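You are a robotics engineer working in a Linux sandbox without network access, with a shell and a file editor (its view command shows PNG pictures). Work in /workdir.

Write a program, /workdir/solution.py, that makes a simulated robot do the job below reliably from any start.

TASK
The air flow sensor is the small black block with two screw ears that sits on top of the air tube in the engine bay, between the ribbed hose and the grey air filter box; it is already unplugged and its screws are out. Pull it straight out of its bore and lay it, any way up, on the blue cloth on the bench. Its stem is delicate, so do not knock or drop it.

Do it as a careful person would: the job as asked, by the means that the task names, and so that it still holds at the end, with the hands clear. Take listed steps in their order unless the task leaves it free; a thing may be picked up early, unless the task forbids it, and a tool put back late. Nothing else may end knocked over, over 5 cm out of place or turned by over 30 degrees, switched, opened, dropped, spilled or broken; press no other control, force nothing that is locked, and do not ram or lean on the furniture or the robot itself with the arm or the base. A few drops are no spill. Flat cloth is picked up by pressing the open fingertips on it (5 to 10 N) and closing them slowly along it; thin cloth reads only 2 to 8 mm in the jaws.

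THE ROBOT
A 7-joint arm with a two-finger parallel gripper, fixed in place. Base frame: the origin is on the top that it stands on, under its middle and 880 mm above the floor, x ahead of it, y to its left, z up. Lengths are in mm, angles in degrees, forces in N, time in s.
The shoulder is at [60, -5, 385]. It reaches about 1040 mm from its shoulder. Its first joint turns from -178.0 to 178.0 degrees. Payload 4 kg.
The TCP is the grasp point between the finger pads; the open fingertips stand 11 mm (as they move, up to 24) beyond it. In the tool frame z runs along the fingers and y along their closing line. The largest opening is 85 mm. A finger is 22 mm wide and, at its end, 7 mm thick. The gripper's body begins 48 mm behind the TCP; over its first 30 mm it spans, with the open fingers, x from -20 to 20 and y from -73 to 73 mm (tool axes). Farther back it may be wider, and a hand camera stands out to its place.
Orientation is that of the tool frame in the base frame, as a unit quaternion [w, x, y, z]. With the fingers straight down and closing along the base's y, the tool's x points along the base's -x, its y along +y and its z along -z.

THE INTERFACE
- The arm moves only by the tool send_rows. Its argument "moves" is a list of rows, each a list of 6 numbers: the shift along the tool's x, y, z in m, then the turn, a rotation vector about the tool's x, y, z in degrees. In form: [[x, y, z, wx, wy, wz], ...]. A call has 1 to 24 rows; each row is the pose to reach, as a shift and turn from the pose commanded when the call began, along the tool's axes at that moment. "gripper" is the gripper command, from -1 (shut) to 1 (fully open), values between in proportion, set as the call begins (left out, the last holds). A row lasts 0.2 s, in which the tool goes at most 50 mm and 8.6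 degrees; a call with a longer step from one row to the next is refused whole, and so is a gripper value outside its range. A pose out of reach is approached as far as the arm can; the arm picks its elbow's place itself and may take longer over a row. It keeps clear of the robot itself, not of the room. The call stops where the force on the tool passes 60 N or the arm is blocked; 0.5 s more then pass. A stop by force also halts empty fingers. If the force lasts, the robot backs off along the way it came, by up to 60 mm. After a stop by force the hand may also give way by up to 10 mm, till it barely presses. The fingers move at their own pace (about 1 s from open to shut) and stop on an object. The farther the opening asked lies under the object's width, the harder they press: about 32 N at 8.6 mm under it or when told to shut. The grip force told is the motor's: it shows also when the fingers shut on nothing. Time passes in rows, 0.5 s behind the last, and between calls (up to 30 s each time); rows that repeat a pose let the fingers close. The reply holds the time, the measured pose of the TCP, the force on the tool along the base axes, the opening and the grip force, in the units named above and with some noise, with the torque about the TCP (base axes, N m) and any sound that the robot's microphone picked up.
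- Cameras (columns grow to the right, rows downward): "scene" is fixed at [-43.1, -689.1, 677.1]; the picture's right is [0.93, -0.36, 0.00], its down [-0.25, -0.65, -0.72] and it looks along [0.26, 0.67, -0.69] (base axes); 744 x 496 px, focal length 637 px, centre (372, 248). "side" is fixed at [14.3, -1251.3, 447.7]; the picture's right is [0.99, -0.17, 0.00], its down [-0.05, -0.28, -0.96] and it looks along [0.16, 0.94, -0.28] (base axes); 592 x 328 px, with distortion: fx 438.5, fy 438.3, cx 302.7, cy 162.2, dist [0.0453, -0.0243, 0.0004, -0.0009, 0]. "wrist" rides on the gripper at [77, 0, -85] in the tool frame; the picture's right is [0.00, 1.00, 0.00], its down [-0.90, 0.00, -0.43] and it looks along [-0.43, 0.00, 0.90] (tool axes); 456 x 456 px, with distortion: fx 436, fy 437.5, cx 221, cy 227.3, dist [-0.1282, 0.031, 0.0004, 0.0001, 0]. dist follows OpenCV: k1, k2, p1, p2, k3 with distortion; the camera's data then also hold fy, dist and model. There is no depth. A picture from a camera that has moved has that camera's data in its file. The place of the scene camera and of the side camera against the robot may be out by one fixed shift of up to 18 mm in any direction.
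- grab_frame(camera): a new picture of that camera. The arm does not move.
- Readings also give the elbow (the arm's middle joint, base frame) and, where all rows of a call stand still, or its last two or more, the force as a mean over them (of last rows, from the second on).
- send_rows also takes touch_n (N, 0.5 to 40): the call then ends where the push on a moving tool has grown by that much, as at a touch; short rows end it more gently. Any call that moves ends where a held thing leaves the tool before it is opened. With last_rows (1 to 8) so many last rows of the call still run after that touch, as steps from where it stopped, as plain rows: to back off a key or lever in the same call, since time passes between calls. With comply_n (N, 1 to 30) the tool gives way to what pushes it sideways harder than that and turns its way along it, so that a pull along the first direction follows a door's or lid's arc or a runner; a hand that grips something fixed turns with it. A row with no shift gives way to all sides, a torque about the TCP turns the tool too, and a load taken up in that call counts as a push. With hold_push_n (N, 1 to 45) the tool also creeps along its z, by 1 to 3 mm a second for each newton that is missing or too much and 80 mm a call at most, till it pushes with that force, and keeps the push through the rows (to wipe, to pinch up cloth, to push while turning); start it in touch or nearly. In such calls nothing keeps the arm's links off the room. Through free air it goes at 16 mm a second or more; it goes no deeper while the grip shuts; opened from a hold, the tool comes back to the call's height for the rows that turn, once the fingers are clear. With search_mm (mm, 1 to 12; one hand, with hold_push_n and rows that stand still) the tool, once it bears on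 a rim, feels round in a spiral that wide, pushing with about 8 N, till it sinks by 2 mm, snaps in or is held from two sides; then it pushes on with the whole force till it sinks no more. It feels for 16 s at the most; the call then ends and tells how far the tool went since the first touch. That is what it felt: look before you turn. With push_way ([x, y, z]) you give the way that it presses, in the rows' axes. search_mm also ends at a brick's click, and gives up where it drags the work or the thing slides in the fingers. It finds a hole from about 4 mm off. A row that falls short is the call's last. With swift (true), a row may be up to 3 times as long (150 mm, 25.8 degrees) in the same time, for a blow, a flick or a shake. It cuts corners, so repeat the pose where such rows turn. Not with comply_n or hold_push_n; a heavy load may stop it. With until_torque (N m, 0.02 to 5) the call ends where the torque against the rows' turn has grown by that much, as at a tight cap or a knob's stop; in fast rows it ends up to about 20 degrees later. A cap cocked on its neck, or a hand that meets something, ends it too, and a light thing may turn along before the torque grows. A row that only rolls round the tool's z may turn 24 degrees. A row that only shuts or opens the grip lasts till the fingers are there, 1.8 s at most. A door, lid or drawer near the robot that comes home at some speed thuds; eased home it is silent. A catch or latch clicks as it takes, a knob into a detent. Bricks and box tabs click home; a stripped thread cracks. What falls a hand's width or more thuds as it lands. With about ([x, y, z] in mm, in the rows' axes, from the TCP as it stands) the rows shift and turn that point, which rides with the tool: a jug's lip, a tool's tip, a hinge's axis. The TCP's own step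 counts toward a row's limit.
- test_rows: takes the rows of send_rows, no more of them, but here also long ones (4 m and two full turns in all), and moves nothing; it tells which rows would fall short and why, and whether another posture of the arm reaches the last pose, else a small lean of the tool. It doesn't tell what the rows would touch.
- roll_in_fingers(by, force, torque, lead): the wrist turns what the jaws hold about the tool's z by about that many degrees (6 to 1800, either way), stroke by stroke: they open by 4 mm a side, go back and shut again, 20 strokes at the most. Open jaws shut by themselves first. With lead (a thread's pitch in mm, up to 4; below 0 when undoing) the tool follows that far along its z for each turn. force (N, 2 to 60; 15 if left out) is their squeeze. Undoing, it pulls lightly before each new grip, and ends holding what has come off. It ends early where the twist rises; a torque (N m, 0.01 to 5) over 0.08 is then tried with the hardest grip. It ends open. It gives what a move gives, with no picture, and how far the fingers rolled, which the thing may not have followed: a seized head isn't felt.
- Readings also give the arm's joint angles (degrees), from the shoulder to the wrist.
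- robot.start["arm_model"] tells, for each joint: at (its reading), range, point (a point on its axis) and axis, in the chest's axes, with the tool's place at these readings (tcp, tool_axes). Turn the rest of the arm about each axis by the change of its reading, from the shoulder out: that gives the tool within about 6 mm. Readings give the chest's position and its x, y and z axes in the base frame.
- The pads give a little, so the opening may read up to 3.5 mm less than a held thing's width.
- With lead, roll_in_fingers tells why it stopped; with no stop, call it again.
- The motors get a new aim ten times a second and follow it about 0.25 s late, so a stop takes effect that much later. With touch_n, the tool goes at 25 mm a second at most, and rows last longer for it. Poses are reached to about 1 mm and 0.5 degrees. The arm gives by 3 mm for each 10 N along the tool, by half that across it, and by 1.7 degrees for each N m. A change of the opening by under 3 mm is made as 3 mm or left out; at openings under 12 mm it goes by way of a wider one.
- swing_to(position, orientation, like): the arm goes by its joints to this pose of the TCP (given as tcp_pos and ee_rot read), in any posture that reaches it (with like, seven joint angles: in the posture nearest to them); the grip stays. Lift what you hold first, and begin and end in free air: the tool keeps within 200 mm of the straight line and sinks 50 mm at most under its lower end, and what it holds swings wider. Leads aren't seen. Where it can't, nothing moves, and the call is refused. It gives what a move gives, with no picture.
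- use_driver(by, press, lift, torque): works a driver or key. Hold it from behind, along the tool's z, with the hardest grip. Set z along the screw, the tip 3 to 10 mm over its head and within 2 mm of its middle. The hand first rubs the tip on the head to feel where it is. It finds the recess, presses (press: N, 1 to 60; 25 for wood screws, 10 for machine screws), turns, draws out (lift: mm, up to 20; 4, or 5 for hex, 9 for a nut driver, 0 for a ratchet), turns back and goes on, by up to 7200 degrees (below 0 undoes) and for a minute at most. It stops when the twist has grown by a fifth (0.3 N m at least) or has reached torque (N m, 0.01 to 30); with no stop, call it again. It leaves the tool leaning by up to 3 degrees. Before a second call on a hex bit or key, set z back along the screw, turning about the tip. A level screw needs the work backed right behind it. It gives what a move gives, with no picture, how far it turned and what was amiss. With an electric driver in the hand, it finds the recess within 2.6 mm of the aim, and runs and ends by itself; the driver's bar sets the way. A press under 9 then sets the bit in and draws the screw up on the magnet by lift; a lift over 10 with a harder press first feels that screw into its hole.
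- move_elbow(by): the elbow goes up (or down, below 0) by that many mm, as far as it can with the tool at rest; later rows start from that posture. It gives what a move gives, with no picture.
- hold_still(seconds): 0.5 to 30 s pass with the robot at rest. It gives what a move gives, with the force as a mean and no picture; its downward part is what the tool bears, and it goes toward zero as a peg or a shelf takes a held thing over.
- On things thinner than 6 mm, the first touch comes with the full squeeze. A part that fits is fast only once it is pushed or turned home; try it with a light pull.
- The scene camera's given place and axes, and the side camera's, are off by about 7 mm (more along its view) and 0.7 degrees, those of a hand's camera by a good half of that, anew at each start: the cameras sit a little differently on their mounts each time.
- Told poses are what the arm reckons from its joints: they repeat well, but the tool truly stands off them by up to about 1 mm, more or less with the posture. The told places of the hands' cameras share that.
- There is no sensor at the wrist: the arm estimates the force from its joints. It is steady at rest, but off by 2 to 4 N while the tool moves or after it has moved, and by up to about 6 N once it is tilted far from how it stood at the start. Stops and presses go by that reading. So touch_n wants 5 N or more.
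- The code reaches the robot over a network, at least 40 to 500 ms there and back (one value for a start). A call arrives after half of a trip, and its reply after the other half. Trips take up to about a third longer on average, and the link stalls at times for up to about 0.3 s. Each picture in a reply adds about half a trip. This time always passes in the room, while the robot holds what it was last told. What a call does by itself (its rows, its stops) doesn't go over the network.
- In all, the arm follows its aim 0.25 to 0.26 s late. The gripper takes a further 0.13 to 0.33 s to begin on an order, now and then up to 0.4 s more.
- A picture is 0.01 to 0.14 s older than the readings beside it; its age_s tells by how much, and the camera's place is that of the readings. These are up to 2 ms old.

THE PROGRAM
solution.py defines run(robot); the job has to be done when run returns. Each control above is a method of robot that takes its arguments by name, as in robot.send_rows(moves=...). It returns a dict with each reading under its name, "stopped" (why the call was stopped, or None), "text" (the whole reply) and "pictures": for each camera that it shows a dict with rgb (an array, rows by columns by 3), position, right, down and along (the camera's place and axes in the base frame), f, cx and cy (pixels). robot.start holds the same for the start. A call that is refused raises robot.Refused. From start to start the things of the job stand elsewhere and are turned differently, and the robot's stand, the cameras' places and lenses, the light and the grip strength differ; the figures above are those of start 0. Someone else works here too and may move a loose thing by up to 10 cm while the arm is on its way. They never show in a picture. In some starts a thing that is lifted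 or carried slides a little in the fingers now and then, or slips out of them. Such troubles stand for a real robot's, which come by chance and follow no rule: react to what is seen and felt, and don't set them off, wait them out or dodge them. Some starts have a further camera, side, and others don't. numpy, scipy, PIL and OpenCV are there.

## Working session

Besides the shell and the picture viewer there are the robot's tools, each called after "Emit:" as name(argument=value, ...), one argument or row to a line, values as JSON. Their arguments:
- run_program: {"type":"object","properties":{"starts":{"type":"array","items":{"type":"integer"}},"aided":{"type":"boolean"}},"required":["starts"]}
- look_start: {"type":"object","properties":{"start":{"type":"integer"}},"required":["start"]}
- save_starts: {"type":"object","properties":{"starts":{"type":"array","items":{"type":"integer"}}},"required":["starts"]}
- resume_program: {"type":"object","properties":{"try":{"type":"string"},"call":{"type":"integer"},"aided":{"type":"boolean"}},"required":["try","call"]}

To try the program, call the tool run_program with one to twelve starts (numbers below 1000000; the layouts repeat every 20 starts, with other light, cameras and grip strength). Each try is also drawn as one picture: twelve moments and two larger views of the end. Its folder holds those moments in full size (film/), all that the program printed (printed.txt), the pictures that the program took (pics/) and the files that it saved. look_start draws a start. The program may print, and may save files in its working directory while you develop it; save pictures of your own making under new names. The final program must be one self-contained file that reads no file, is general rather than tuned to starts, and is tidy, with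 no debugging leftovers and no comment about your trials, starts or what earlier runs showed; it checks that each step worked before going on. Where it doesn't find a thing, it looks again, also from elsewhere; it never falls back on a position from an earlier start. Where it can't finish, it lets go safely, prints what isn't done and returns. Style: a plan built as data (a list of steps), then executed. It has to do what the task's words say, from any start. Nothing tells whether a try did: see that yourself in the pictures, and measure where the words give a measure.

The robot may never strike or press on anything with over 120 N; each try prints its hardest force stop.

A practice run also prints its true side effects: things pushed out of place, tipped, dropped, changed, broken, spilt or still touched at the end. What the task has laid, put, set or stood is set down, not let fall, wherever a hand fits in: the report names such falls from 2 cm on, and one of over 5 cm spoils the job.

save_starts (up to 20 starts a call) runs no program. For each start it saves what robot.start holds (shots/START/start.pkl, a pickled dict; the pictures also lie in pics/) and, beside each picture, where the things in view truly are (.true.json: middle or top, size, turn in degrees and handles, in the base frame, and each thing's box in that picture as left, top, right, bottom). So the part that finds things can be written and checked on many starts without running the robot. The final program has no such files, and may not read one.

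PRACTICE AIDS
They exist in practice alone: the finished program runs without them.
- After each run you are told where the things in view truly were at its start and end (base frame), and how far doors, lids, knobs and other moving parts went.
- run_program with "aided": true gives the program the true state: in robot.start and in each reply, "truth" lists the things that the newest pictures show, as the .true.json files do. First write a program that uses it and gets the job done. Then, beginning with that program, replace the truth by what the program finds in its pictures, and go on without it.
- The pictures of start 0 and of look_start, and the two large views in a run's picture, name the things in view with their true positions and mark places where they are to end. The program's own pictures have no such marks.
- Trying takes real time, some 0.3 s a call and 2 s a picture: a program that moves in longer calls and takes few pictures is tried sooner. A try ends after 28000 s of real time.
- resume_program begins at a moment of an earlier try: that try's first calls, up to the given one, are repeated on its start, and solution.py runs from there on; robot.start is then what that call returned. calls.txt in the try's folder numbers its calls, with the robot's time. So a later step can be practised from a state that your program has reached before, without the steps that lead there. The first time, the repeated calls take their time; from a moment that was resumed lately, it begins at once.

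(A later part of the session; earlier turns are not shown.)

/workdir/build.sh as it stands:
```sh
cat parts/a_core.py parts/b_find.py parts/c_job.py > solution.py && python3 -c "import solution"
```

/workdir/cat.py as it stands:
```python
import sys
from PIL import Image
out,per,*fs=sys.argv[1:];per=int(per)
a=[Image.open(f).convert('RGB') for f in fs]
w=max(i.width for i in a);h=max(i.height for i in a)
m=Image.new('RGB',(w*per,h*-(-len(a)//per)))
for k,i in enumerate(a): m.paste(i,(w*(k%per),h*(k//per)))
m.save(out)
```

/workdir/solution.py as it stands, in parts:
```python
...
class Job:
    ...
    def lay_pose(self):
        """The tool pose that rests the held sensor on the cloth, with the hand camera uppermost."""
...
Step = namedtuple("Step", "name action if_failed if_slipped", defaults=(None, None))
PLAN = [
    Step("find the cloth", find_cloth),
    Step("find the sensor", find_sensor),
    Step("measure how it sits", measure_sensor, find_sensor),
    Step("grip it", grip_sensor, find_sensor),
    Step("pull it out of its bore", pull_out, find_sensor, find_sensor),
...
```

Emit:
run_program(
  starts=[26915,311100,422201,533302,644403,755504,866605,977706,188807,299908,400009],
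)

```text
start 26915: the program ran to its end; ended at 99 s after 36 calls; force stops 0; side effects: none; picture: runs/021_start26915/film.png
truly, at the start (base frame, mm): air flow sensor middle [509.0, -192.0, -61.0], turned -59.0 degrees; shop cloth middle [40.0, -260.0, 1.0], its own corners [[-69.0, -172.0, 1.0], [-48.0, -369.0, 1.0], [150.0, -349.0, 3.0], [129.0, -150.0, 1.0]], 100% lying open; spray button middle [625.0, -392.0, 138.0], slid to -0.0 (shut 0.0, open 3.0); plug latch middle [555.0, -126.0, -59.0], turned to -0.0 degrees (shut 0.0, open 9.0); sensor wiring plug middle [548.0, -130.0, -63.0], turned -79.0 degrees; sensor cleaner can middle [625.0, -393.0, 37.0], turned -133.0 degrees; sensor wire middle [587.0, -137.0, -81.0]; sensor wire middle [587.0, -136.0, -81.0]; sensor wire middle [588.0, -134.0, -81.0]; cross-head screw middle [210.0, -30.0, 23.0], turned -90.0 degrees; steel parts dish middle [210.0, -10.0, 21.0], turned -90.0 degrees; cross-head screw middle [210.0, 10.0, 23.0], turned -90.0 degrees; fuse box lid middle [649.0, -388.0, -75.0], turned -90.0 degrees; cross-head screwdriver middle [274.0, -323.0, 13.0], turned -104.0 degrees
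truly, at the end (base frame, mm): air flow sensor middle [48.0, -262.0, 16.0], turned 143.0 degrees; shop cloth middle [40.0, -260.0, 1.0], its own corners [[-69.0, -172.0, 1.0], [-48.0, -369.0, 1.0], [150.0, -349.0, 3.0], [129.0, -150.0, 1.0]], 100% lying open
truly, parts that move: spray button slides from 0 (shut) to 3 (open) mm: -0 at the start, -0 to -0 on the way, -0 at the end; plug latch turns from 0 (shut) to 9 (open) degrees: -0 at the start, -0 to -0 on the way, -0 at the end
The sensor lies on the cloth and the hand is clear.

start 311100: the program ran to its end; ended at 100 s after 37 calls; force stops 0; side effects: none; picture: runs/021_start311100/film.png
truly, at the start (base frame, mm): air flow sensor middle [509.0, -192.0, -61.0], turned -59.0 degrees; shop cloth middle [40.0, -260.0, 1.0], its own corners [[-69.0, -172.0, 1.0], [-48.0, -369.0, 1.0], [150.0, -349.0, 3.0], [129.0, -150.0, 1.0]], 100% lying open; cross-head screwdriver middle [219.0, -278.0, 13.0], turned -104.0 degrees; pliers middle [138.0, -555.0, 8.0], turned 80.0 degrees; torch middle [20.0, -635.0, 22.0], turned -78.0 degrees; spray button middle [625.0, -393.0, 138.0], slid to -0.0 (shut 0.0, open 3.0); cross-head screwdriver middle [-58.0, -623.0, 13.0], turned -82.0 degrees; sensor cleaner can middle [625.0, -393.0, 37.0], turned -133.0 degrees
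truly, at the end (base frame, mm): air flow sensor middle [44.0, -263.0, 16.0], turned 144.0 degrees; shop cloth middle [40.0, -260.0, 1.0], its own corners [[-69.0, -172.0, 1.0], [-48.0, -369.0, 1.0], [150.0, -349.0, 3.0], [129.0, -150.0, 1.0]], 100% lying open; cross-head screwdriver middle [-58.0, -623.0, 13.0], turned -82.0 degrees; cross-head screwdriver middle [219.0, -278.0, 13.0], turned -104.0 degrees; torch middle [20.0, -635.0, 22.0], turned -78.0 degrees; pliers middle [138.0, -555.0, 8.0], turned 80.0 degrees
truly, parts that move: spray button slides from 0 (shut) to 3 (open) mm: -0 at the start, -0 to -0 on the way, -0 at the end; plug latch turns from 0 (shut) to 9 (open) degrees: -0 at the start, -0 to -0 on the way, -0 at the end
The sensor lies on the cloth and the hand is clear.

start 422201: the program ran to its end; ended at 101 s after 36 calls; force stops 0; side effects: none; picture: runs/021_start422201/film.png
truly, at the start (base frame, mm): air flow sensor middle [509.0, -192.0, -61.0], turned -59.0 degrees; shop cloth middle [40.0, -260.0, 1.0], its own corners [[-69.0, -172.0, 1.0], [-48.0, -369.0, 1.0], [150.0, -349.0, 3.0], [129.0, -150.0, 1.0]], 100% lying open; pliers middle [138.0, -527.0, 8.0], turned 80.0 degrees; torch middle [20.0, -607.0, 22.0], turned -78.0 degrees; cross-head screwdriver middle [-58.0, -595.0, 13.0], turned -82.0 degrees; cross-head screwdriver middle [219.0, -250.0, 13.0], turned -104.0 degrees
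truly, at the end (base frame, mm): air flow sensor middle [44.0, -263.0, 16.0], turned 144.0 degrees; shop cloth middle [40.0, -260.0, 1.0], its own corners [[-69.0, -171.0, 1.0], [-48.0, -369.0, 1.0], [150.0, -349.0, 3.0], [129.0, -150.0, 1.0]], 100% lying open; cross-head screwdriver middle [-58.0, -595.0, 13.0], turned -82.0 degrees; torch middle [20.0, -607.0, 22.0], turned -78.0 degrees; cross-head screwdriver middle [219.0, -250.0, 13.0], turned -104.0 degrees; pliers middle [138.0, -527.0, 8.0], turned 80.0 degrees
truly, parts that move: plug latch turns from 0 (shut) to 9 (open) degrees: -0 at the start, -0 to -0 on the way, -0 at the end; spray button slides from 0 (shut) to 3 (open) mm: -0 at the start, -0 to -0 on the way, -0 at the end
The sensor lies on the cloth and the hand is clear.

start 533302: the program ran to its end; ended at 102 s after 36 calls; force stops 0; side effects: none; picture: runs/021_start533302/film.png
truly, at the start (base frame, mm): air flow sensor middle [509.0, -192.0, -61.0], turned -59.0 degrees; shop cloth middle [40.0, -260.0, 1.0], its own corners [[-69.0, -172.0, 1.0], [-48.0, -369.0, 1.0], [150.0, -349.0, 3.0], [129.0, -150.0, 1.0]], 100% lying open; plug latch middle [555.0, -126.0, -59.0], turned to -0.0 degrees (shut 0.0, open 9.0); sensor wiring plug middle [548.0, -130.0, -63.0], turned -79.0 degrees; sensor wire middle [588.0, -134.0, -81.0]; sensor wire middle [587.0, -136.0, -81.0]; sensor wire middle [587.0, -137.0, -81.0]; oil filler cap middle [675.0, 170.0, -30.0], turned -90.0 degrees; spray button middle [625.0, -392.0, 138.0], slid to -0.0 (shut 0.0, open 3.0); sensor cleaner can middle [625.0, -393.0, 37.0], turned -133.0 degrees; cross-head screw middle [210.0, -30.0, 23.0], turned -90.0 degrees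; steel parts dish middle [210.0, -10.0, 21.0], turned -90.0 degrees
truly, at the end (base frame, mm): air flow sensor middle [47.0, -263.0, 16.0], turned 145.0 degrees; shop cloth middle [40.0, -260.0, 1.0], its own corners [[-69.0, -172.0, 1.0], [-48.0, -369.0, 1.0], [150.0, -349.0, 3.0], [129.0, -150.0, 1.0]], 100% lying open; cross-head screwdriver middle [219.0, -436.0, 13.0], turned -104.0 degrees
truly, parts that move: plug latch turns from 0 (shut) to 9 (open) degrees: -0 at the start, -0 to -0 on the way, -0 at the end; spray button slides from 0 (shut) to 3 (open) mm: -0 at the start, -0 to -0 on the way, -0 at the end
The sensor lies on the cloth and the hand is clear.

start 644403: the program ran to its end; ended at 89 s after 36 calls; force stops 0; side effects: none; picture: runs/021_start644403/film.png
truly, at the start (base frame, mm): air flow sensor middle [509.0, -192.0, -61.0], turned -59.0 degrees; shop cloth middle [40.0, -260.0, 1.0], its own corners [[-69.0, -172.0, 1.0], [-48.0, -369.0, 1.0], [150.0, -349.0, 3.0], [129.0, -150.0, 1.0]], 100% lying open; spray button middle [625.0, -393.0, 138.0], slid to -0.0 (shut 0.0, open 3.0); cross-head screwdriver middle [219.0, -356.0, 13.0], turned -104.0 degrees; sensor cleaner can middle [625.0, -393.0, 37.0], turned -133.0 degrees; sensor wiring plug middle [548.0, -130.0, -63.0], turned -79.0 degrees; plug latch middle [555.0, -126.0, -59.0], turned to -0.0 degrees (shut 0.0, open 9.0); cross-head screw middle [210.0, -30.0, 23.0], turned -90.0 degrees; fuse box lid middle [649.0, -388.0, -75.0], turned -90.0 degrees; steel parts dish middle [210.0, -10.0, 21.0], turned -90.0 degrees; pliers middle [138.0, -633.0, 8.0], turned 80.0 degrees; cross-head screw middle [210.0, 10.0, 23.0], turned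 -90.0 degrees
truly, at the end (base frame, mm): air flow sensor middle [54.0, -261.0, 16.0], turned 145.0 degrees; shop cloth middle [40.0, -260.0, 1.0], its own corners [[-69.0, -172.0, 1.0], [-48.0, -369.0, 1.0], [150.0, -349.0, 3.0], [129.0, -150.0, 1.0]], 100% lying open; cross-head screwdriver middle [219.0, -356.0, 13.0], turned -104.0 degrees
truly, parts that move: spray button slides from 0 (shut) to 3 (open) mm: -0 at the start, -0 to -0 on the way, -0 at the end; plug latch turns from 0 (shut) to 9 (open) degrees: -0 at the start, -0 to -0 on the way, -0 at the end
The sensor lies on the cloth and the hand is clear.

start 755504: the program ran to its end; ended at 88 s after 38 calls; force stops 0; side effects: none; picture: runs/021_start755504/film.png
truly, at the start (base frame, mm): air flow sensor middle [509.0, -192.0, -61.0], turned -59.0 degrees; shop cloth middle [40.0, -260.0, 1.0], its own corners [[-69.0, -172.0, 1.0], [-48.0, -369.0, 1.0], [150.0, -349.0, 3.0], [129.0, -150.0, 1.0]], 100% lying open; spray button middle [625.0, -393.0, 138.0], slid to -0.0 (shut 0.0, open 3.0); cross-head screwdriver middle [219.0, -232.0, 13.0], turned -104.0 degrees; sensor cleaner can middle [625.0, -393.0, 37.0], turned -133.0 degrees; pliers middle [138.0, -509.0, 8.0], turned 80.0 degrees; fuse box lid middle [649.0, -388.0, -75.0], turned -90.0 degrees; sensor wiring plug middle [548.0, -130.0, -63.0], turned -79.0 degrees; plug latch middle [555.0, -126.0, -59.0], turned to -0.0 degrees (shut 0.0, open 9.0); cross-head screw middle [210.0, -30.0, 23.0], turned -90.0 degrees
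truly, at the end (base frame, mm): air flow sensor middle [46.0, -262.0, 16.0], turned 143.0 degrees; shop cloth middle [40.0, -260.0, 1.0], its own corners [[-69.0, -171.0, 1.0], [-48.0, -369.0, 1.0], [150.0, -349.0, 3.0], [129.0, -150.0, 1.0]], 100% lying open; cross-head screwdriver middle [-58.0, -577.0, 13.0], turned -82.0 degrees; torch middle [20.0, -589.0, 22.0], turned -78.0 degrees; cross-head screwdriver middle [219.0, -232.0, 13.0], turned -104.0 degrees; pliers middle [138.0, -509.0, 8.0], turned 80.0 degrees
truly, parts that move: spray button slides from 0 (shut) to 3 (open) mm: -0 at the start, -0 to -0 on the way, -0 at the end; plug latch turns from 0 (shut) to 9 (open) degrees: -0 at the start, -0 to -0 on the way, -0 at the end
The sensor has shifted in the fingers; allowing for it.
The sensor lies on the cloth and the hand is clear.

start 866605: the program ran to its end; ended at 96 s after 36 calls; force stops 0; side effects: none; picture: runs/021_start866605/film.png
truly, at the start (base frame, mm): air flow sensor middle [509.0, -192.0, -61.0], turned -59.0 degrees; shop cloth middle [40.0, -260.0, 1.0], its own corners [[-69.0, -172.0, 1.0], [-48.0, -369.0, 1.0], [150.0, -349.0, 3.0], [129.0, -150.0, 1.0]], 100% lying open; spray button middle [625.0, -392.0, 138.0], slid to -0.0 (shut 0.0, open 3.0); sensor cleaner can middle [625.0, -393.0, 37.0], turned -133.0 degrees; plug latch middle [555.0, -126.0, -59.0], turned to -0.0 degrees (shut 0.0, open 9.0); sensor wiring plug middle [548.0, -130.0, -63.0], turned -79.0 degrees; sensor wire middle [587.0, -137.0, -81.0]; sensor wire middle [587.0, -136.0, -81.0]; sensor wire middle [588.0, -134.0, -81.0]; fuse box lid middle [649.0, -388.0, -75.0], turned -90.0 degrees; cross-head screwdriver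 middle [219.0, -282.0, 13.0], turned -104.0 degrees
truly, at the end (base frame, mm): air flow sensor middle [50.0, -267.0, 16.0], turned 147.0 degrees; shop cloth middle [40.0, -260.0, 1.0], its own corners [[-69.0, -172.0, 1.0], [-48.0, -369.0, 1.0], [150.0, -349.0, 3.0], [129.0, -150.0, 1.0]], 100% lying open; cross-head screwdriver middle [219.0, -282.0, 13.0], turned -104.0 degrees; torch middle [20.0, -639.0, 22.0], turned -78.0 degrees; pliers middle [138.0, -559.0, 8.0], turned 80.0 degrees
truly, parts that move: spray button slides from 0 (shut) to 3 (open) mm: -0 at the start, -0 to -0 on the way, -0 at the end; plug latch turns from 0 (shut) to 9 (open) degrees: -0 at the start, -0 to -0 on the way, -0 at the end
The sensor lies on the cloth and the hand is clear.

start 977706: the program ran to its end; ended at 84 s after 36 calls; force stops 0; side effects: none; picture: runs/021_start977706/film.png
truly, at the start (base frame, mm): air flow sensor middle [509.0, -192.0, -61.0], turned -59.0 degrees; shop cloth middle [40.0, -260.0, 1.0], its own corners [[-69.0, -172.0, 1.0], [-48.0, -369.0, 1.0], [150.0, -349.0, 3.0], [129.0, -150.0, 1.0]], 100% lying open; spray button middle [625.0, -392.0, 138.0], slid to -0.0 (shut 0.0, open 3.0); plug latch middle [555.0, -126.0, -59.0], turned to -0.0 degrees (shut 0.0, open 9.0); sensor wiring plug middle [548.0, -130.0, -63.0], turned -79.0 degrees; sensor wire middle [587.0, -136.0, -81.0]; sensor wire middle [588.0, -134.0, -81.0]; sensor wire middle [587.0, -137.0, -81.0]; sensor cleaner can middle [625.0, -393.0, 37.0], turned -133.0 degrees; cross-head screw middle [210.0, -30.0, 23.0], turned -90.0 degrees; oil filler cap middle [675.0, 170.0, -30.0], turned -90.0 degrees; steel parts dish middle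 [210.0, -10.0, 21.0], turned -90.0 degrees
truly, at the end (base frame, mm): air flow sensor middle [47.0, -265.0, 16.0], turned 146.0 degrees; shop cloth middle [40.0, -260.0, 1.0], its own corners [[-69.0, -172.0, 1.0], [-48.0, -369.0, 1.0], [150.0, -349.0, 3.0], [129.0, -150.0, 1.0]], 100% lying open; cross-head screwdriver middle [219.0, -377.0, 13.0], turned -104.0 degrees
truly, parts that move: spray button slides from 0 (shut) to 3 (open) mm: -0 at the start, -0 to -0 on the way, -0 at the end; plug latch turns from 0 (shut) to 9 (open) degrees: -0 at the start, -0 to -0 on the way, -0 at the end
The sensor lies on the cloth and the hand is clear.

start 188807: the program ran to its end; ended at 92 s after 36 calls; force stops 0; side effects: none; picture: runs/021_start188807/film.png
truly, at the start (base frame, mm): air flow sensor middle [509.0, -192.0, -61.0], turned -59.0 degrees; shop cloth middle [40.0, -260.0, 1.0], its own corners [[-69.0, -172.0, 1.0], [-48.0, -369.0, 1.0], [150.0, -349.0, 3.0], [129.0, -150.0, 1.0]], 100% lying open; plug latch middle [555.0, -126.0, -59.0], turned to -0.0 degrees (shut 0.0, open 9.0); sensor wiring plug middle [548.0, -130.0, -63.0], turned -79.0 degrees; sensor wire middle [588.0, -134.0, -81.0]; sensor wire middle [587.0, -136.0, -81.0]; sensor wire middle [587.0, -137.0, -81.0]; oil filler cap middle [675.0, 170.0, -30.0], turned -90.0 degrees; cross-head screw middle [210.0, -30.0, 23.0], turned -90.0 degrees; steel parts dish middle [210.0, -10.0, 21.0], turned -90.0 degrees; sensor cleaner can middle [625.0, -393.0, 37.0], turned -133.0 degrees
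truly, at the end (base frame, mm): air flow sensor middle [50.0, -265.0, 16.0], turned 145.0 degrees; shop cloth middle [40.0, -260.0, 1.0], its own corners [[-69.0, -172.0, 1.0], [-48.0, -369.0, 1.0], [150.0, -349.0, 3.0], [129.0, -150.0, 1.0]], 100% lying open; cross-head screwdriver middle [219.0, -425.0, 13.0], turned -104.0 degrees
truly, parts that move: plug latch turns from 0 (shut) to 9 (open) degrees: -0 at the start, -0 to -0 on the way, -0 at the end
The sensor lies on the cloth and the hand is clear.

start 299908: the program ran to its end; ended at 95 s after 37 calls; force stops 0; side effects: none; picture: runs/021_start299908/film.png
truly, at the start (base frame, mm): air flow sensor middle [509.0, -192.0, -61.0], turned -59.0 degrees; shop cloth middle [40.0, -260.0, 1.0], its own corners [[-69.0, -172.0, 1.0], [-48.0, -369.0, 1.0], [150.0, -349.0, 3.0], [129.0, -150.0, 1.0]], 100% lying open; spray button middle [625.0, -392.0, 138.0], slid to -0.0 (shut 0.0, open 3.0); sensor cleaner can middle [625.0, -393.0, 37.0], turned -133.0 degrees; plug latch middle [555.0, -126.0, -59.0], turned to -0.0 degrees (shut 0.0, open 9.0); sensor wiring plug middle [548.0, -130.0, -63.0], turned -79.0 degrees; sensor wire middle [587.0, -137.0, -81.0]; cross-head screwdriver middle [219.0, -252.0, 13.0], turned -104.0 degrees; fuse box lid middle [649.0, -388.0, -75.0], turned -90.0 degrees; sensor wire middle [587.0, -136.0, -81.0]; sensor wire middle [588.0, -134.0, -81.0]; steel parts dish middle [210.0, -10.0, 21.0], turned -90.0 degrees
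truly, at the end (base frame, mm): air flow sensor middle [45.0, -263.0, 16.0], turned 144.0 degrees; shop cloth middle [40.0, -260.0, 1.0], its own corners [[-69.0, -172.0, 1.0], [-48.0, -369.0, 1.0], [150.0, -349.0, 3.0], [129.0, -150.0, 1.0]], 100% lying open; cross-head screwdriver middle [-58.0, -597.0, 13.0], turned -82.0 degrees; torch middle [20.0, -609.0, 22.0], turned -78.0 degrees; cross-head screwdriver middle [219.0, -252.0, 13.0], turned -104.0 degrees; pliers middle [138.0, -529.0, 8.0], turned 80.0 degrees
truly, parts that move: spray button slides from 0 (shut) to 3 (open) mm: -0 at the start, -0 to -0 on the way, -0 at the end; plug latch turns from 0 (shut) to 9 (open) degrees: -0 at the start, -0 to -0 on the way, -0 at the end
The sensor lies on the cloth and the hand is clear.

start 400009: the program ran to its end; ended at 89 s after 37 calls; force stops 0; side effects: none; picture: runs/021_start400009/film.png
truly, at the start (base frame, mm): air flow sensor middle [509.0, -192.0, -61.0], turned -59.0 degrees; shop cloth middle [40.0, -260.0, 1.0], its own corners [[-69.0, -172.0, 1.0], [-48.0, -369.0, 1.0], [150.0, -349.0, 3.0], [129.0, -150.0, 1.0]], 100% lying open; cross-head screwdriver middle [219.0, -357.0, 13.0], turned -104.0 degrees; pliers middle [138.0, -634.0, 8.0], turned 80.0 degrees; spray button middle [625.0, -393.0, 138.0], slid to -0.0 (shut 0.0, open 3.0); sensor cleaner can middle [625.0, -393.0, 37.0], turned -133.0 degrees
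truly, at the end (base frame, mm): air flow sensor middle [48.0, -265.0, 16.0], turned 144.0 degrees; shop cloth middle [40.0, -260.0, 1.0], its own corners [[-69.0, -172.0, 1.0], [-48.0, -369.0, 1.0], [150.0, -349.0, 3.0], [129.0, -150.0, 1.0]], 100% lying open; cross-head screwdriver middle [219.0, -357.0, 13.0], turned -104.0 degrees
truly, parts that move: spray button slides from 0 (shut) to 3 (open) mm: -0 at the start, -0 to -0 on the way, -0 at the end; plug latch turns from 0 (shut) to 9 (open) degrees: -0 at the start, -0 to -0 on the way, -0 at the end
The sensor lies on the cloth and the hand is clear.
```

Emit:
run_program(
  starts=[123450,234551,345652,456753,567854,678955,789056,890157,901258,112359],
)

```text
start 123450: the program ran to its end; ended at 98 s after 36 calls; force stops 0; side effects: none; picture: runs/022_start123450/film.png
truly, at the start (base frame, mm): air flow sensor middle [509.0, -192.0, -61.0], turned -59.0 degrees; shop cloth middle [40.0, -260.0, 1.0], its own corners [[-69.0, -172.0, 1.0], [-48.0, -369.0, 1.0], [150.0, -349.0, 3.0], [129.0, -150.0, 1.0]], 100% lying open; spray button middle [625.0, -392.0, 138.0], slid to -0.0 (shut 0.0, open 3.0); plug latch middle [555.0, -126.0, -59.0], turned to -0.0 degrees (shut 0.0, open 9.0); sensor wiring plug middle [548.0, -130.0, -63.0], turned -79.0 degrees; sensor cleaner can middle [625.0, -393.0, 37.0], turned -133.0 degrees; sensor wire middle [587.0, -136.0, -81.0]; sensor wire middle [587.0, -137.0, -81.0]; sensor wire middle [588.0, -134.0, -81.0]; fuse box lid middle [649.0, -388.0, -75.0], turned -90.0 degrees; oil filler cap middle [675.0, 170.0, -30.0], turned -90.0 degrees
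truly, at the end (base frame, mm): air flow sensor middle [54.0, -267.0, 16.0], turned 145.0 degrees; shop cloth middle [40.0, -260.0, 1.0], its own corners [[-69.0, -172.0, 1.0], [-48.0, -369.0, 1.0], [150.0, -349.0, 3.0], [129.0, -150.0, 1.0]], 100% lying open; cross-head screwdriver middle [219.0, -405.0, 13.0], turned -104.0 degrees
truly, parts that move: spray button slides from 0 (shut) to 3 (open) mm: -0 at the start, -0 to -0 on the way, -0 at the end; plug latch turns from 0 (shut) to 9 (open) degrees: -0 at the start, -0 to -0 on the way, -0 at the end
The sensor lies on the cloth and the hand is clear.

start 234551: the program ran to its end; ended at 86 s after 35 calls; force stops 0; side effects: none; picture: runs/022_start234551/film.png
truly, at the start (base frame, mm): air flow sensor middle [509.0, -192.0, -61.0], turned -59.0 degrees; shop cloth middle [40.0, -260.0, 1.0], its own corners [[-69.0, -172.0, 1.0], [-48.0, -369.0, 1.0], [150.0, -349.0, 3.0], [129.0, -150.0, 1.0]], 100% lying open; cross-head screwdriver middle [219.0, -430.0, 13.0], turned -104.0 degrees; pliers middle [138.0, -707.0, 8.0], turned 80.0 degrees; torch middle [20.0, -787.0, 22.0], turned -78.0 degrees; spray can cap middle [250.0, -800.0, 25.0], turned -90.0 degrees
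truly, at the end (base frame, mm): air flow sensor middle [50.0, -262.0, 16.0], turned 145.0 degrees; shop cloth middle [40.0, -260.0, 1.0], its own corners [[-69.0, -172.0, 1.0], [-48.0, -369.0, 1.0], [150.0, -349.0, 3.0], [129.0, -150.0, 1.0]], 100% lying open; cross-head screwdriver middle [219.0, -430.0, 13.0], turned -104.0 degrees
truly, parts that move: spray button slides from 0 (shut) to 3 (open) mm: -0 at the start, -0 to -0 on the way, -0 at the end; plug latch turns from 0 (shut) to 9 (open) degrees: -0 at the start, -0 to -0 on the way, -0 at the end
The sensor lies on the cloth and the hand is clear.

start 345652: the program ran to its end; ended at 100 s after 37 calls; force stops 0; side effects: none; picture: runs/022_start345652/film.png
truly, at the start (base frame, mm): air flow sensor middle [509.0, -192.0, -61.0], turned -59.0 degrees; shop cloth middle [40.0, -260.0, 1.0], its own corners [[-69.0, -172.0, 1.0], [-48.0, -369.0, 1.0], [150.0, -349.0, 3.0], [129.0, -150.0, 1.0]], 100% lying open; cross-head screwdriver middle [219.0, -442.0, 13.0], turned -104.0 degrees; pliers middle [138.0, -719.0, 8.0], turned 80.0 degrees
truly, at the end (base frame, mm): air flow sensor middle [48.0, -263.0, 16.0], turned 145.0 degrees; shop cloth middle [40.0, -260.0, 1.0], its own corners [[-69.0, -172.0, 1.0], [-48.0, -369.0, 1.0], [150.0, -349.0, 3.0], [129.0, -150.0, 1.0]], 100% lying open; cross-head screwdriver middle [219.0, -442.0, 13.0], turned -104.0 degrees
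truly, parts that move: plug latch turns from 0 (shut) to 9 (open) degrees: -0 at the start, -0 to -0 on the way, -0 at the end; spray button slides from 0 (shut) to 3 (open) mm: -0 at the start, -0 to -0 on the way, -0 at the end
The sensor lies on the cloth and the hand is clear.

start 456753: the program ran to its end; ended at 102 s after 35 calls; force stops 0; side effects: none; picture: runs/022_start456753/film.png
truly, at the start (base frame, mm): air flow sensor middle [509.0, -192.0, -61.0], turned -59.0 degrees; shop cloth middle [40.0, -260.0, 1.0], its own corners [[-69.0, -172.0, 1.0], [-48.0, -369.0, 1.0], [150.0, -349.0, 3.0], [129.0, -150.0, 1.0]], 100% lying open; cross-head screwdriver middle [219.0, -408.0, 13.0], turned -104.0 degrees; pliers middle [138.0, -685.0, 8.0], turned 80.0 degrees; spray can cap middle [250.0, -800.0, 25.0], turned -90.0 degrees; spray button middle [625.0, -392.0, 138.0], slid to -0.0 (shut 0.0, open 3.0)
truly, at the end (base frame, mm): air flow sensor middle [47.0, -258.0, 16.0], turned 145.0 degrees; shop cloth middle [40.0, -260.0, 1.0], its own corners [[-69.0, -172.0, 1.0], [-48.0, -369.0, 1.0], [150.0, -349.0, 3.0], [129.0, -150.0, 1.0]], 100% lying open; cross-head screwdriver middle [219.0, -408.0, 13.0], turned -104.0 degrees
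truly, parts that move: spray button slides from 0 (shut) to 3 (open) mm: -0 at the start, -0 to -0 on the way, -0 at the end; plug latch turns from 0 (shut) to 9 (open) degrees: -0 at the start, -0 to -0 on the way, -0 at the end
The sensor lies on the cloth and the hand is clear.

start 567854: the program ran to its end; ended at 87 s after 37 calls; force stops 0; side effects: none; picture: runs/022_start567854/film.png
truly, at the start (base frame, mm): air flow sensor middle [509.0, -192.0, -61.0], turned -59.0 degrees; shop cloth middle [40.0, -260.0, 1.0], its own corners [[-69.0, -172.0, 1.0], [-48.0, -369.0, 1.0], [150.0, -349.0, 3.0], [129.0, -150.0, 1.0]], 100% lying open; spray button middle [625.0, -392.0, 138.0], slid to -0.0 (shut 0.0, open 3.0); cross-head screw middle [210.0, -30.0, 23.0], turned -90.0 degrees; plug latch middle [555.0, -126.0, -59.0], turned to -0.0 degrees (shut 0.0, open 9.0); sensor wiring plug middle [548.0, -130.0, -63.0], turned -79.0 degrees; steel parts dish middle [210.0, -10.0, 21.0], turned -90.0 degrees; cross-head screw middle [210.0, 10.0, 23.0], turned -90.0 degrees; sensor cleaner can middle [625.0, -393.0, 37.0], turned -133.0 degrees; sensor wire middle [587.0, -137.0, -81.0]; sensor wire middle [587.0, -136.0, -81.0]; sensor wire middle [588.0, -134.0, -81.0]; cross-head screwdriver middle [219.0, -445.0, 13.0], turned -104.0 degrees; fuse box lid middle [649.0, -388.0, -75.0], turned -90.0 degrees
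truly, at the end (base frame, mm): air flow sensor middle [46.0, -262.0, 16.0], turned 144.0 degrees; shop cloth middle [40.0, -260.0, 1.0], its own corners [[-69.0, -171.0, 1.0], [-48.0, -369.0, 1.0], [150.0, -349.0, 3.0], [129.0, -150.0, 1.0]], 100% lying open
truly, parts that move: spray button slides from 0 (shut) to 3 (open) mm: -0 at the start, -0 to -0 on the way, -0 at the end; plug latch turns from 0 (shut) to 9 (open) degrees: -0 at the start, -0 to -0 on the way, -0 at the end
The sensor lies on the cloth and the hand is clear.

start 678955: the program ran to its end; ended at 97 s after 37 calls; force stops 0; side effects: none; picture: runs/022_start678955/film.png
truly, at the start (base frame, mm): air flow sensor middle [509.0, -192.0, -61.0], turned -59.0 degrees; shop cloth middle [40.0, -260.0, 1.0], its own corners [[-69.0, -172.0, 1.0], [-48.0, -369.0, 1.0], [150.0, -349.0, 3.0], [129.0, -150.0, 1.0]], 100% lying open; spray button middle [625.0, -393.0, 138.0], slid to -0.0 (shut 0.0, open 3.0); sensor cleaner can middle [625.0, -393.0, 37.0], turned -133.0 degrees; plug latch middle [555.0, -126.0, -59.0], turned to -0.0 degrees (shut 0.0, open 9.0); sensor wiring plug middle [548.0, -130.0, -63.0], turned -79.0 degrees; sensor wire middle [587.0, -137.0, -81.0]; sensor wire middle [587.0, -136.0, -81.0]; sensor wire middle [588.0, -135.0, -81.0]; fuse box lid middle [649.0, -388.0, -75.0], turned -90.0 degrees; cross-head screwdriver middle [274.0, -323.0, 13.0], turned -104.0 degrees; oil filler cap middle [675.0, 170.0, -30.0], turned -90.0 degrees
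truly, at the end (base frame, mm): air flow sensor middle [48.0, -263.0, 16.0], turned 146.0 degrees; shop cloth middle [40.0, -260.0, 1.0], its own corners [[-69.0, -171.0, 1.0], [-48.0, -369.0, 1.0], [150.0, -349.0, 3.0], [129.0, -150.0, 1.0]], 100% lying open
truly, parts that move: spray button slides from 0 (shut) to 3 (open) mm: -0 at the start, -0 to -0 on the way, -0 at the end; plug latch turns from 0 (shut) to 9 (open) degrees: -0 at the start, -0 to -0 on the way, -0 at the end
The sensor lies on the cloth and the hand is clear.

start 789056: the program ran to its end; ended at 86 s after 37 calls; force stops 0; side effects: none; picture: runs/022_start789056/film.png
truly, at the start (base frame, mm): air flow sensor middle [509.0, -192.0, -61.0], turned -59.0 degrees; shop cloth middle [40.0, -260.0, 1.0], its own corners [[-69.0, -172.0, 1.0], [-48.0, -369.0, 1.0], [150.0, -349.0, 3.0], [129.0, -150.0, 1.0]], 100% lying open; plug latch middle [555.0, -126.0, -59.0], turned to -0.0 degrees (shut 0.0, open 9.0); sensor wiring plug middle [548.0, -130.0, -63.0], turned -79.0 degrees; sensor wire middle [588.0, -135.0, -81.0]; sensor wire middle [587.0, -136.0, -81.0]; sensor wire middle [587.0, -137.0, -81.0]; spray button middle [625.0, -393.0, 138.0], slid to -0.0 (shut 0.0, open 3.0); sensor cleaner can middle [625.0, -393.0, 37.0], turned -133.0 degrees; oil filler cap middle [675.0, 170.0, -30.0], turned -90.0 degrees; cross-head screw middle [210.0, -30.0, 23.0], turned -90.0 degrees; steel parts dish middle [210.0, -10.0, 21.0], turned -90.0 degrees; fuse box lid middle [649.0, -388.0, -75.0], turned -90.0 degrees
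truly, at the end (base frame, mm): air flow sensor middle [47.0, -263.0, 16.0], turned 145.0 degrees; shop cloth middle [40.0, -260.0, 1.0], its own corners [[-69.0, -172.0, 1.0], [-48.0, -369.0, 1.0], [150.0, -349.0, 3.0], [129.0, -150.0, 1.0]], 100% lying open
truly, parts that move: plug latch turns from 0 (shut) to 9 (open) degrees: -0 at the start, -0 to -0 on the way, -0 at the end; spray button slides from 0 (shut) to 3 (open) mm: -0 at the start, -0 to -0 on the way, -0 at the end
The sensor lies on the cloth and the hand is clear.

start 890157: the program ran to its end; ended at 92 s after 36 calls; force stops 0; side effects: none; picture: runs/022_start890157/film.png
truly, at the start (base frame, mm): air flow sensor middle [509.0, -192.0, -61.0], turned -59.0 degrees; shop cloth middle [40.0, -260.0, 1.0], its own corners [[-69.0, -172.0, 1.0], [-48.0, -369.0, 1.0], [150.0, -349.0, 3.0], [129.0, -150.0, 1.0]], 100% lying open; spray button middle [625.0, -392.0, 138.0], slid to -0.0 (shut 0.0, open 3.0); sensor cleaner can middle [625.0, -393.0, 37.0], turned -133.0 degrees; plug latch middle [555.0, -126.0, -59.0], turned to -0.0 degrees (shut 0.0, open 9.0); sensor wiring plug middle [548.0, -130.0, -63.0], turned -79.0 degrees; sensor wire middle [587.0, -137.0, -81.0]; sensor wire middle [587.0, -136.0, -81.0]; sensor wire middle [588.0, -134.0, -81.0]; fuse box lid middle [649.0, -388.0, -75.0], turned -90.0 degrees; cross-head screwdriver middle [219.0, -365.0, 13.0], turned -104.0 degrees
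truly, at the end (base frame, mm): air flow sensor middle [51.0, -266.0, 16.0], turned 145.0 degrees; shop cloth middle [40.0, -260.0, 1.0], its own corners [[-69.0, -172.0, 1.0], [-48.0, -369.0, 1.0], [150.0, -349.0, 3.0], [129.0, -150.0, 1.0]], 100% lying open; cross-head screwdriver middle [219.0, -365.0, 13.0], turned -104.0 degrees
truly, parts that move: spray button slides from 0 (shut) to 3 (open) mm: -0 at the start, -0 to -0 on the way, -0 at the end; plug latch turns from 0 (shut) to 9 (open) degrees: -0 at the start, -0 to -0 on the way, -0 at the end
The sensor lies on the cloth and the hand is clear.

start 901258: the program ran to its end; ended at 90 s after 36 calls; force stops 0; side effects: none; picture: runs/022_start901258/film.png
truly, at the start (base frame, mm): air flow sensor middle [509.0, -192.0, -61.0], turned -59.0 degrees; shop cloth middle [40.0, -260.0, 1.0], its own corners [[-69.0, -172.0, 1.0], [-48.0, -369.0, 1.0], [150.0, -349.0, 3.0], [129.0, -150.0, 1.0]], 100% lying open; cross-head screwdriver middle [219.0, -414.0, 13.0], turned -104.0 degrees; pliers middle [138.0, -691.0, 8.0], turned 80.0 degrees; torch middle [20.0, -771.0, 22.0], turned -78.0 degrees
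truly, at the end (base frame, mm): air flow sensor middle [47.0, -262.0, 16.0], turned 144.0 degrees; shop cloth middle [45.0, -259.0, 1.0], its own corners [[-63.0, -169.0, 1.0], [-45.0, -367.0, 1.0], [153.0, -350.0, 3.0], [135.0, -151.0, 1.0]], 100% lying open; cross-head screwdriver middle [219.0, -414.0, 13.0], turned -104.0 degrees
truly, parts that move: plug latch turns from 0 (shut) to 9 (open) degrees: -0 at the start, -0 to -0 on the way, -0 at the end; spray button slides from 0 (shut) to 3 (open) mm: -0 at the start, -0 to -0 on the way, -0 at the end
The sensor lies on the cloth and the hand is clear.

start 112359: the program ran to its end; ended at 88 s after 37 calls; force stops 0; side effects: none; picture: runs/022_start112359/film.png
truly, at the start (base frame, mm): air flow sensor middle [509.0, -192.0, -61.0], turned -59.0 degrees; shop cloth middle [40.0, -260.0, 1.0], its own corners [[-69.0, -172.0, 1.0], [-48.0, -369.0, 1.0], [150.0, -349.0, 3.0], [129.0, -150.0, 1.0]], 100% lying open; spray button middle [625.0, -392.0, 138.0], slid to -0.0 (shut 0.0, open 3.0); sensor cleaner can middle [625.0, -393.0, 37.0], turned -133.0 degrees; plug latch middle [555.0, -126.0, -59.0], turned to -0.0 degrees (shut 0.0, open 9.0); sensor wiring plug middle [548.0, -130.0, -63.0], turned -79.0 degrees; fuse box lid middle [649.0, -388.0, -75.0], turned -90.0 degrees; sensor wire middle [587.0, -137.0, -81.0]; sensor wire middle [587.0, -136.0, -81.0]; sensor wire middle [588.0, -134.0, -81.0]; cross-head screwdriver middle [219.0, -291.0, 13.0], turned -104.0 degrees
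truly, at the end (base frame, mm): air flow sensor middle [48.0, -262.0, 16.0], turned 144.0 degrees; shop cloth middle [40.0, -260.0, 1.0], its own corners [[-69.0, -172.0, 1.0], [-48.0, -369.0, 1.0], [150.0, -349.0, 3.0], [129.0, -150.0, 1.0]], 100% lying open; cross-head screwdriver middle [219.0, -291.0, 13.0], turned -104.0 degrees; pliers middle [138.0, -568.0, 8.0], turned 80.0 degrees
truly, parts that move: spray button slides from 0 (shut) to 3 (open) mm: -0 at the start, -0 to -0 on the way, -0 at the end; plug latch turns from 0 (shut) to 9 (open) degrees: -0 at the start, -0 to -0 on the way, -0 at the end
The sensor lies on the cloth and the hand is clear.
```

```bash
cd /workdir && cp solution.py good_solution.py && cat >> solution.py <<'E'

_run=run
def run(robot):
    def rep(tag,job):
        a=job.arm;s=a.state
        r=robot.grab_frame(camera="wrist")
        t={x["name"]:x for x in r["truth"]} if isinstance(r["truth"],list) else {x["name"]:x for x in r["truth"]["things"]}
        print(tag,'tcp',s["tcp_pos"],'F',s["ft_force"],'now',r.get("ft_force"),'stop',s["stopped"],'lay z',round(job.lay_pose().p[2],1) if job.hold else None,
              'cloth',t.get("shop cloth",{}).get("centre"),'sensor',t.get("air flow sensor",{}).get("centre"))
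    def hook(name):
        i=[s.action.__name__ for s in PLAN].index(name);f=PLAN[i].action
        def w(job):
            f(job);rep(name,job)
        w.__name__=name
        for k,s in enumerate(PLAN): PLAN[k]=Step(*[w if v is f else v for v in s])
    for n in ('come_down','touch_down','let_go'): hook(n)
    _run(robot)
E
python3 -c "import solution"; python3 - <<'E'
import glob,os
fs=sorted(glob.glob('/workdir/runs/021_start755504/pics/*wrist.png'))[-4:]
os.system('cd /workdir; python3 cat.py pics/cd.png 4 '+' '.join(fs));print(fs)
E
tail -12 runs/021_start755504/calls.txt | tr '\n' ';'
```

```text
['/workdir/runs/021_start755504/pics/022_wrist.png', '/workdir/runs/021_start755504/pics/041_wrist.png', '/workdir/runs/021_start755504/pics/044_wrist.png', '/workdir/runs/021_start755504/pics/052_wrist.png']
27 60.2 s send_rows;28 65.6 s send_rows;29 67.5 s move_elbow;30 67.6 s grab_frame;31 71.9 s send_rows;32 72.0 s grab_frame;33 76.5 s send_rows;34 81.0 s send_rows;35 82.9 s send_rows;36 85.1 s send_rows;37 87.5 s send_rows;38 87.6 s grab_frame;
```

Emit:
run_program(
  starts=[901258,15894,112359],
  aided=true,
)

```text
start 901258: the program ran to its end; ended at 91 s after 39 calls; force stops 0; side effects: none; picture: runs/023_start901258/film.png
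truly, at the start (base frame, mm): air flow sensor middle [509.0, -192.0, -61.0], turned -59.0 degrees; shop cloth middle [40.0, -260.0, 1.0], its own corners [[-69.0, -172.0, 1.0], [-48.0, -369.0, 1.0], [150.0, -349.0, 3.0], [129.0, -150.0, 1.0]], 100% lying open; cross-head screwdriver middle [219.0, -414.0, 13.0], turned -104.0 degrees; pliers middle [138.0, -691.0, 8.0], turned 80.0 degrees; torch middle [20.0, -771.0, 22.0], turned -78.0 degrees
truly, at the end (base frame, mm): air flow sensor middle [48.0, -263.0, 16.0], turned 144.0 degrees; shop cloth middle [42.0, -260.0, 1.0], its own corners [[-67.0, -171.0, 1.0], [-46.0, -369.0, 1.0], [151.0, -349.0, 3.0], [131.0, -151.0, 1.0]], 100% lying open; cross-head screwdriver middle [219.0, -414.0, 13.0], turned -104.0 degrees
truly, parts that move: plug latch turns from 0 (shut) to 9 (open) degrees: -0 at the start, -0 to -0 on the way, -0 at the end; spray button slides from 0 (shut) to 3 (open) mm: -0 at the start, -0 to -0 on the way, -0 at the end
come_down tcp [12.0, -272.4, 44.6] F [4.3, 1.3, 0.9] now None stop None lay z 34.7 cloth [40.0, -260.0, 1.0] sensor [48.0, -262.0, 25.0]
touch_down tcp [11.8, -272.7, 35.3] F [4.0, 1.9, 2.7] now None stop stopped in row 20: the force on the tool changed by as much as was asked; the commanded pose now lies on the row's line, as far along as the tool got lay z 34.7 cloth [42.0, -260.0, 1.0] sensor [48.0, -262.0, 16.0]
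let_go tcp [-175.1, -307.0, 146.4] F [3.4, 1.9, 2.0] now None stop None lay z None cloth [42.0, -260.0, 1.0] sensor [48.0, -263.0, 16.0]
The sensor lies on the cloth and the hand is clear.

start 15894: the program ran to its end; ended at 105 s after 38 calls; force stops 0; side effects: none; picture: runs/023_start15894/film.png
truly, at the start (base frame, mm): air flow sensor middle [509.0, -192.0, -61.0], turned -59.0 degrees; shop cloth middle [40.0, -260.0, 1.0], its own corners [[-69.0, -172.0, 1.0], [-48.0, -369.0, 1.0], [150.0, -349.0, 3.0], [129.0, -150.0, 1.0]], 100% lying open; cross-head screwdriver middle [219.0, -445.0, 13.0], turned -104.0 degrees; pliers middle [138.0, -722.0, 8.0], turned 80.0 degrees; torch middle [20.0, -802.0, 22.0], turned -78.0 degrees; spray can cap middle [250.0, -800.0, 25.0], turned -90.0 degrees; cross-head screwdriver middle [-58.0, -790.0, 13.0], turned -82.0 degrees
truly, at the end (base frame, mm): air flow sensor middle [48.0, -262.0, 16.0], turned 144.0 degrees; shop cloth middle [40.0, -260.0, 1.0], its own corners [[-69.0, -171.0, 1.0], [-48.0, -369.0, 1.0], [150.0, -349.0, 3.0], [129.0, -150.0, 1.0]], 100% lying open
truly, parts that move: plug latch turns from 0 (shut) to 9 (open) degrees: -0 at the start, -0 to -0 on the way, -0 at the end; spray button slides from 0 (shut) to 3 (open) mm: -0 at the start, -0 to -0 on the way, -0 at the end
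come_down tcp [10.2, -272.2, 44.8] F [1.2, -1.0, 1.9] now None stop None lay z 34.4 cloth [40.0, -260.0, 1.0] sensor [47.0, -262.0, 27.0]
touch_down tcp [10.2, -272.0, 34.2] F [1.3, -2.6, 4.2] now None stop stopped in row 22: the force on the tool changed by as much as was asked; the commanded pose now lies on the row's line, as far along as the tool got lay z 34.4 cloth [40.0, -260.0, 1.0] sensor [47.0, -262.0, 16.0]
let_go tcp [-174.9, -306.2, 146.9] F [2.6, -2.5, 1.4] now None stop None lay z None cloth [40.0, -260.0, 1.0] sensor [48.0, -262.0, 16.0]
The sensor lies on the cloth and the hand is clear.

start 112359: the program ran to its end; ended at 88 s after 40 calls; force stops 0; side effects: none; picture: runs/023_start112359/film.png
truly, at the start (base frame, mm): air flow sensor middle [509.0, -192.0, -61.0], turned -59.0 degrees; shop cloth middle [40.0, -260.0, 1.0], its own corners [[-69.0, -172.0, 1.0], [-48.0, -369.0, 1.0], [150.0, -349.0, 3.0], [129.0, -150.0, 1.0]], 100% lying open; spray button middle [625.0, -392.0, 138.0], slid to -0.0 (shut 0.0, open 3.0); sensor cleaner can middle [625.0, -393.0, 37.0], turned -133.0 degrees; plug latch middle [555.0, -126.0, -59.0], turned to -0.0 degrees (shut 0.0, open 9.0); sensor wiring plug middle [548.0, -130.0, -63.0], turned -79.0 degrees; fuse box lid middle [649.0, -388.0, -75.0], turned -90.0 degrees; sensor wire middle [587.0, -137.0, -81.0]; sensor wire middle [587.0, -136.0, -81.0]; sensor wire middle [588.0, -134.0, -81.0]; cross-head screwdriver middle [219.0, -291.0, 13.0], turned -104.0 degrees
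truly, at the end (base frame, mm): air flow sensor middle [47.0, -265.0, 16.0], turned 144.0 degrees; shop cloth middle [40.0, -260.0, 1.0], its own corners [[-69.0, -172.0, 1.0], [-48.0, -369.0, 1.0], [150.0, -349.0, 3.0], [129.0, -150.0, 1.0]], 100% lying open; cross-head screwdriver middle [219.0, -291.0, 13.0], turned -104.0 degrees; pliers middle [138.0, -568.0, 8.0], turned 80.0 degrees
truly, parts that move: spray button slides from 0 (shut) to 3 (open) mm: -0 at the start, -0 to -0 on the way, -0 at the end; plug latch turns from 0 (shut) to 9 (open) degrees: -0 at the start, -0 to -0 on the way, -0 at the end
come_down tcp [10.3, -274.7, 44.6] F [1.5, -1.8, -2.4] now None stop None lay z 34.6 cloth [40.0, -260.0, 1.0] sensor [47.0, -264.0, 26.0]
touch_down tcp [10.1, -275.0, 34.8] F [1.6, -2.0, -0.6] now None stop stopped in row 21: the force on the tool changed by as much as was asked; the commanded pose now lies on the row's line, as far along as the tool got lay z 34.6 cloth [40.0, -260.0, 1.0] sensor [47.0, -265.0, 16.0]
let_go tcp [-175.5, -309.8, 147.5] F [2.0, -1.0, -0.8] now None stop None lay z None cloth [40.0, -260.0, 1.0] sensor [47.0, -265.0, 16.0]
The sensor lies on the cloth and the hand is clear.
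```

```bash
cd /workdir && sh build.sh && cmp solution.py good_solution.py && cmp solution.py runs/022_start112359/solution.py && echo restored
```

```text
restored
```

View /workdir/pics/cd.png

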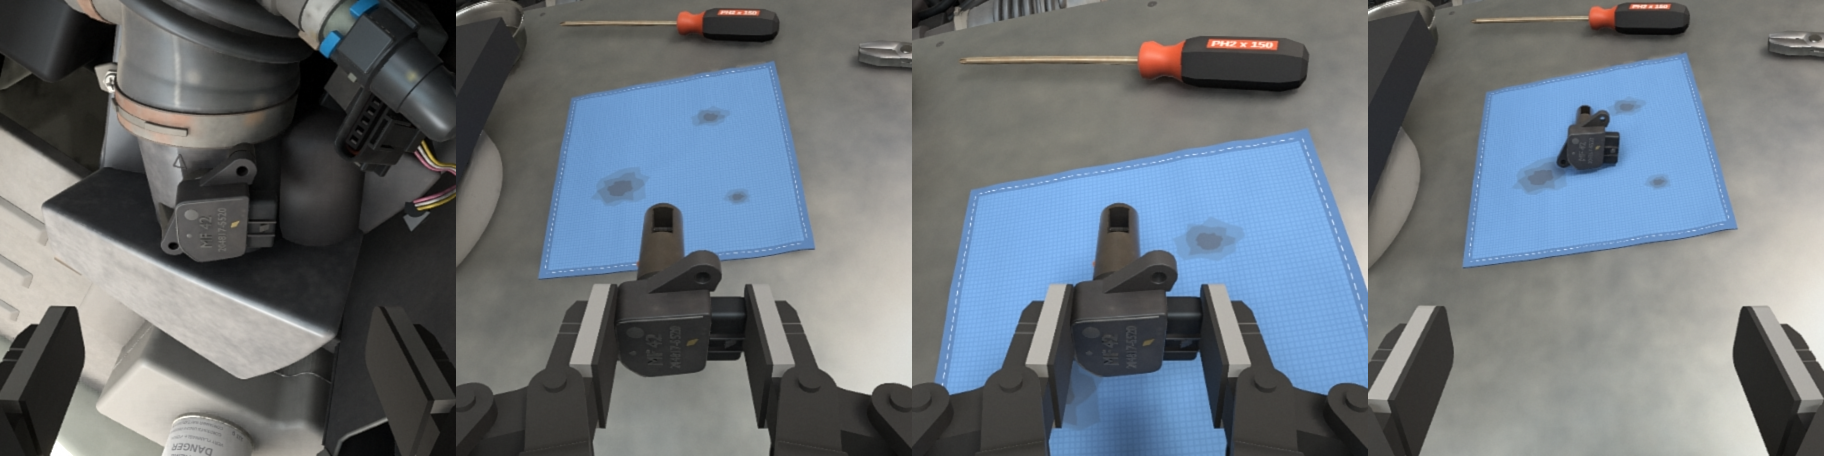

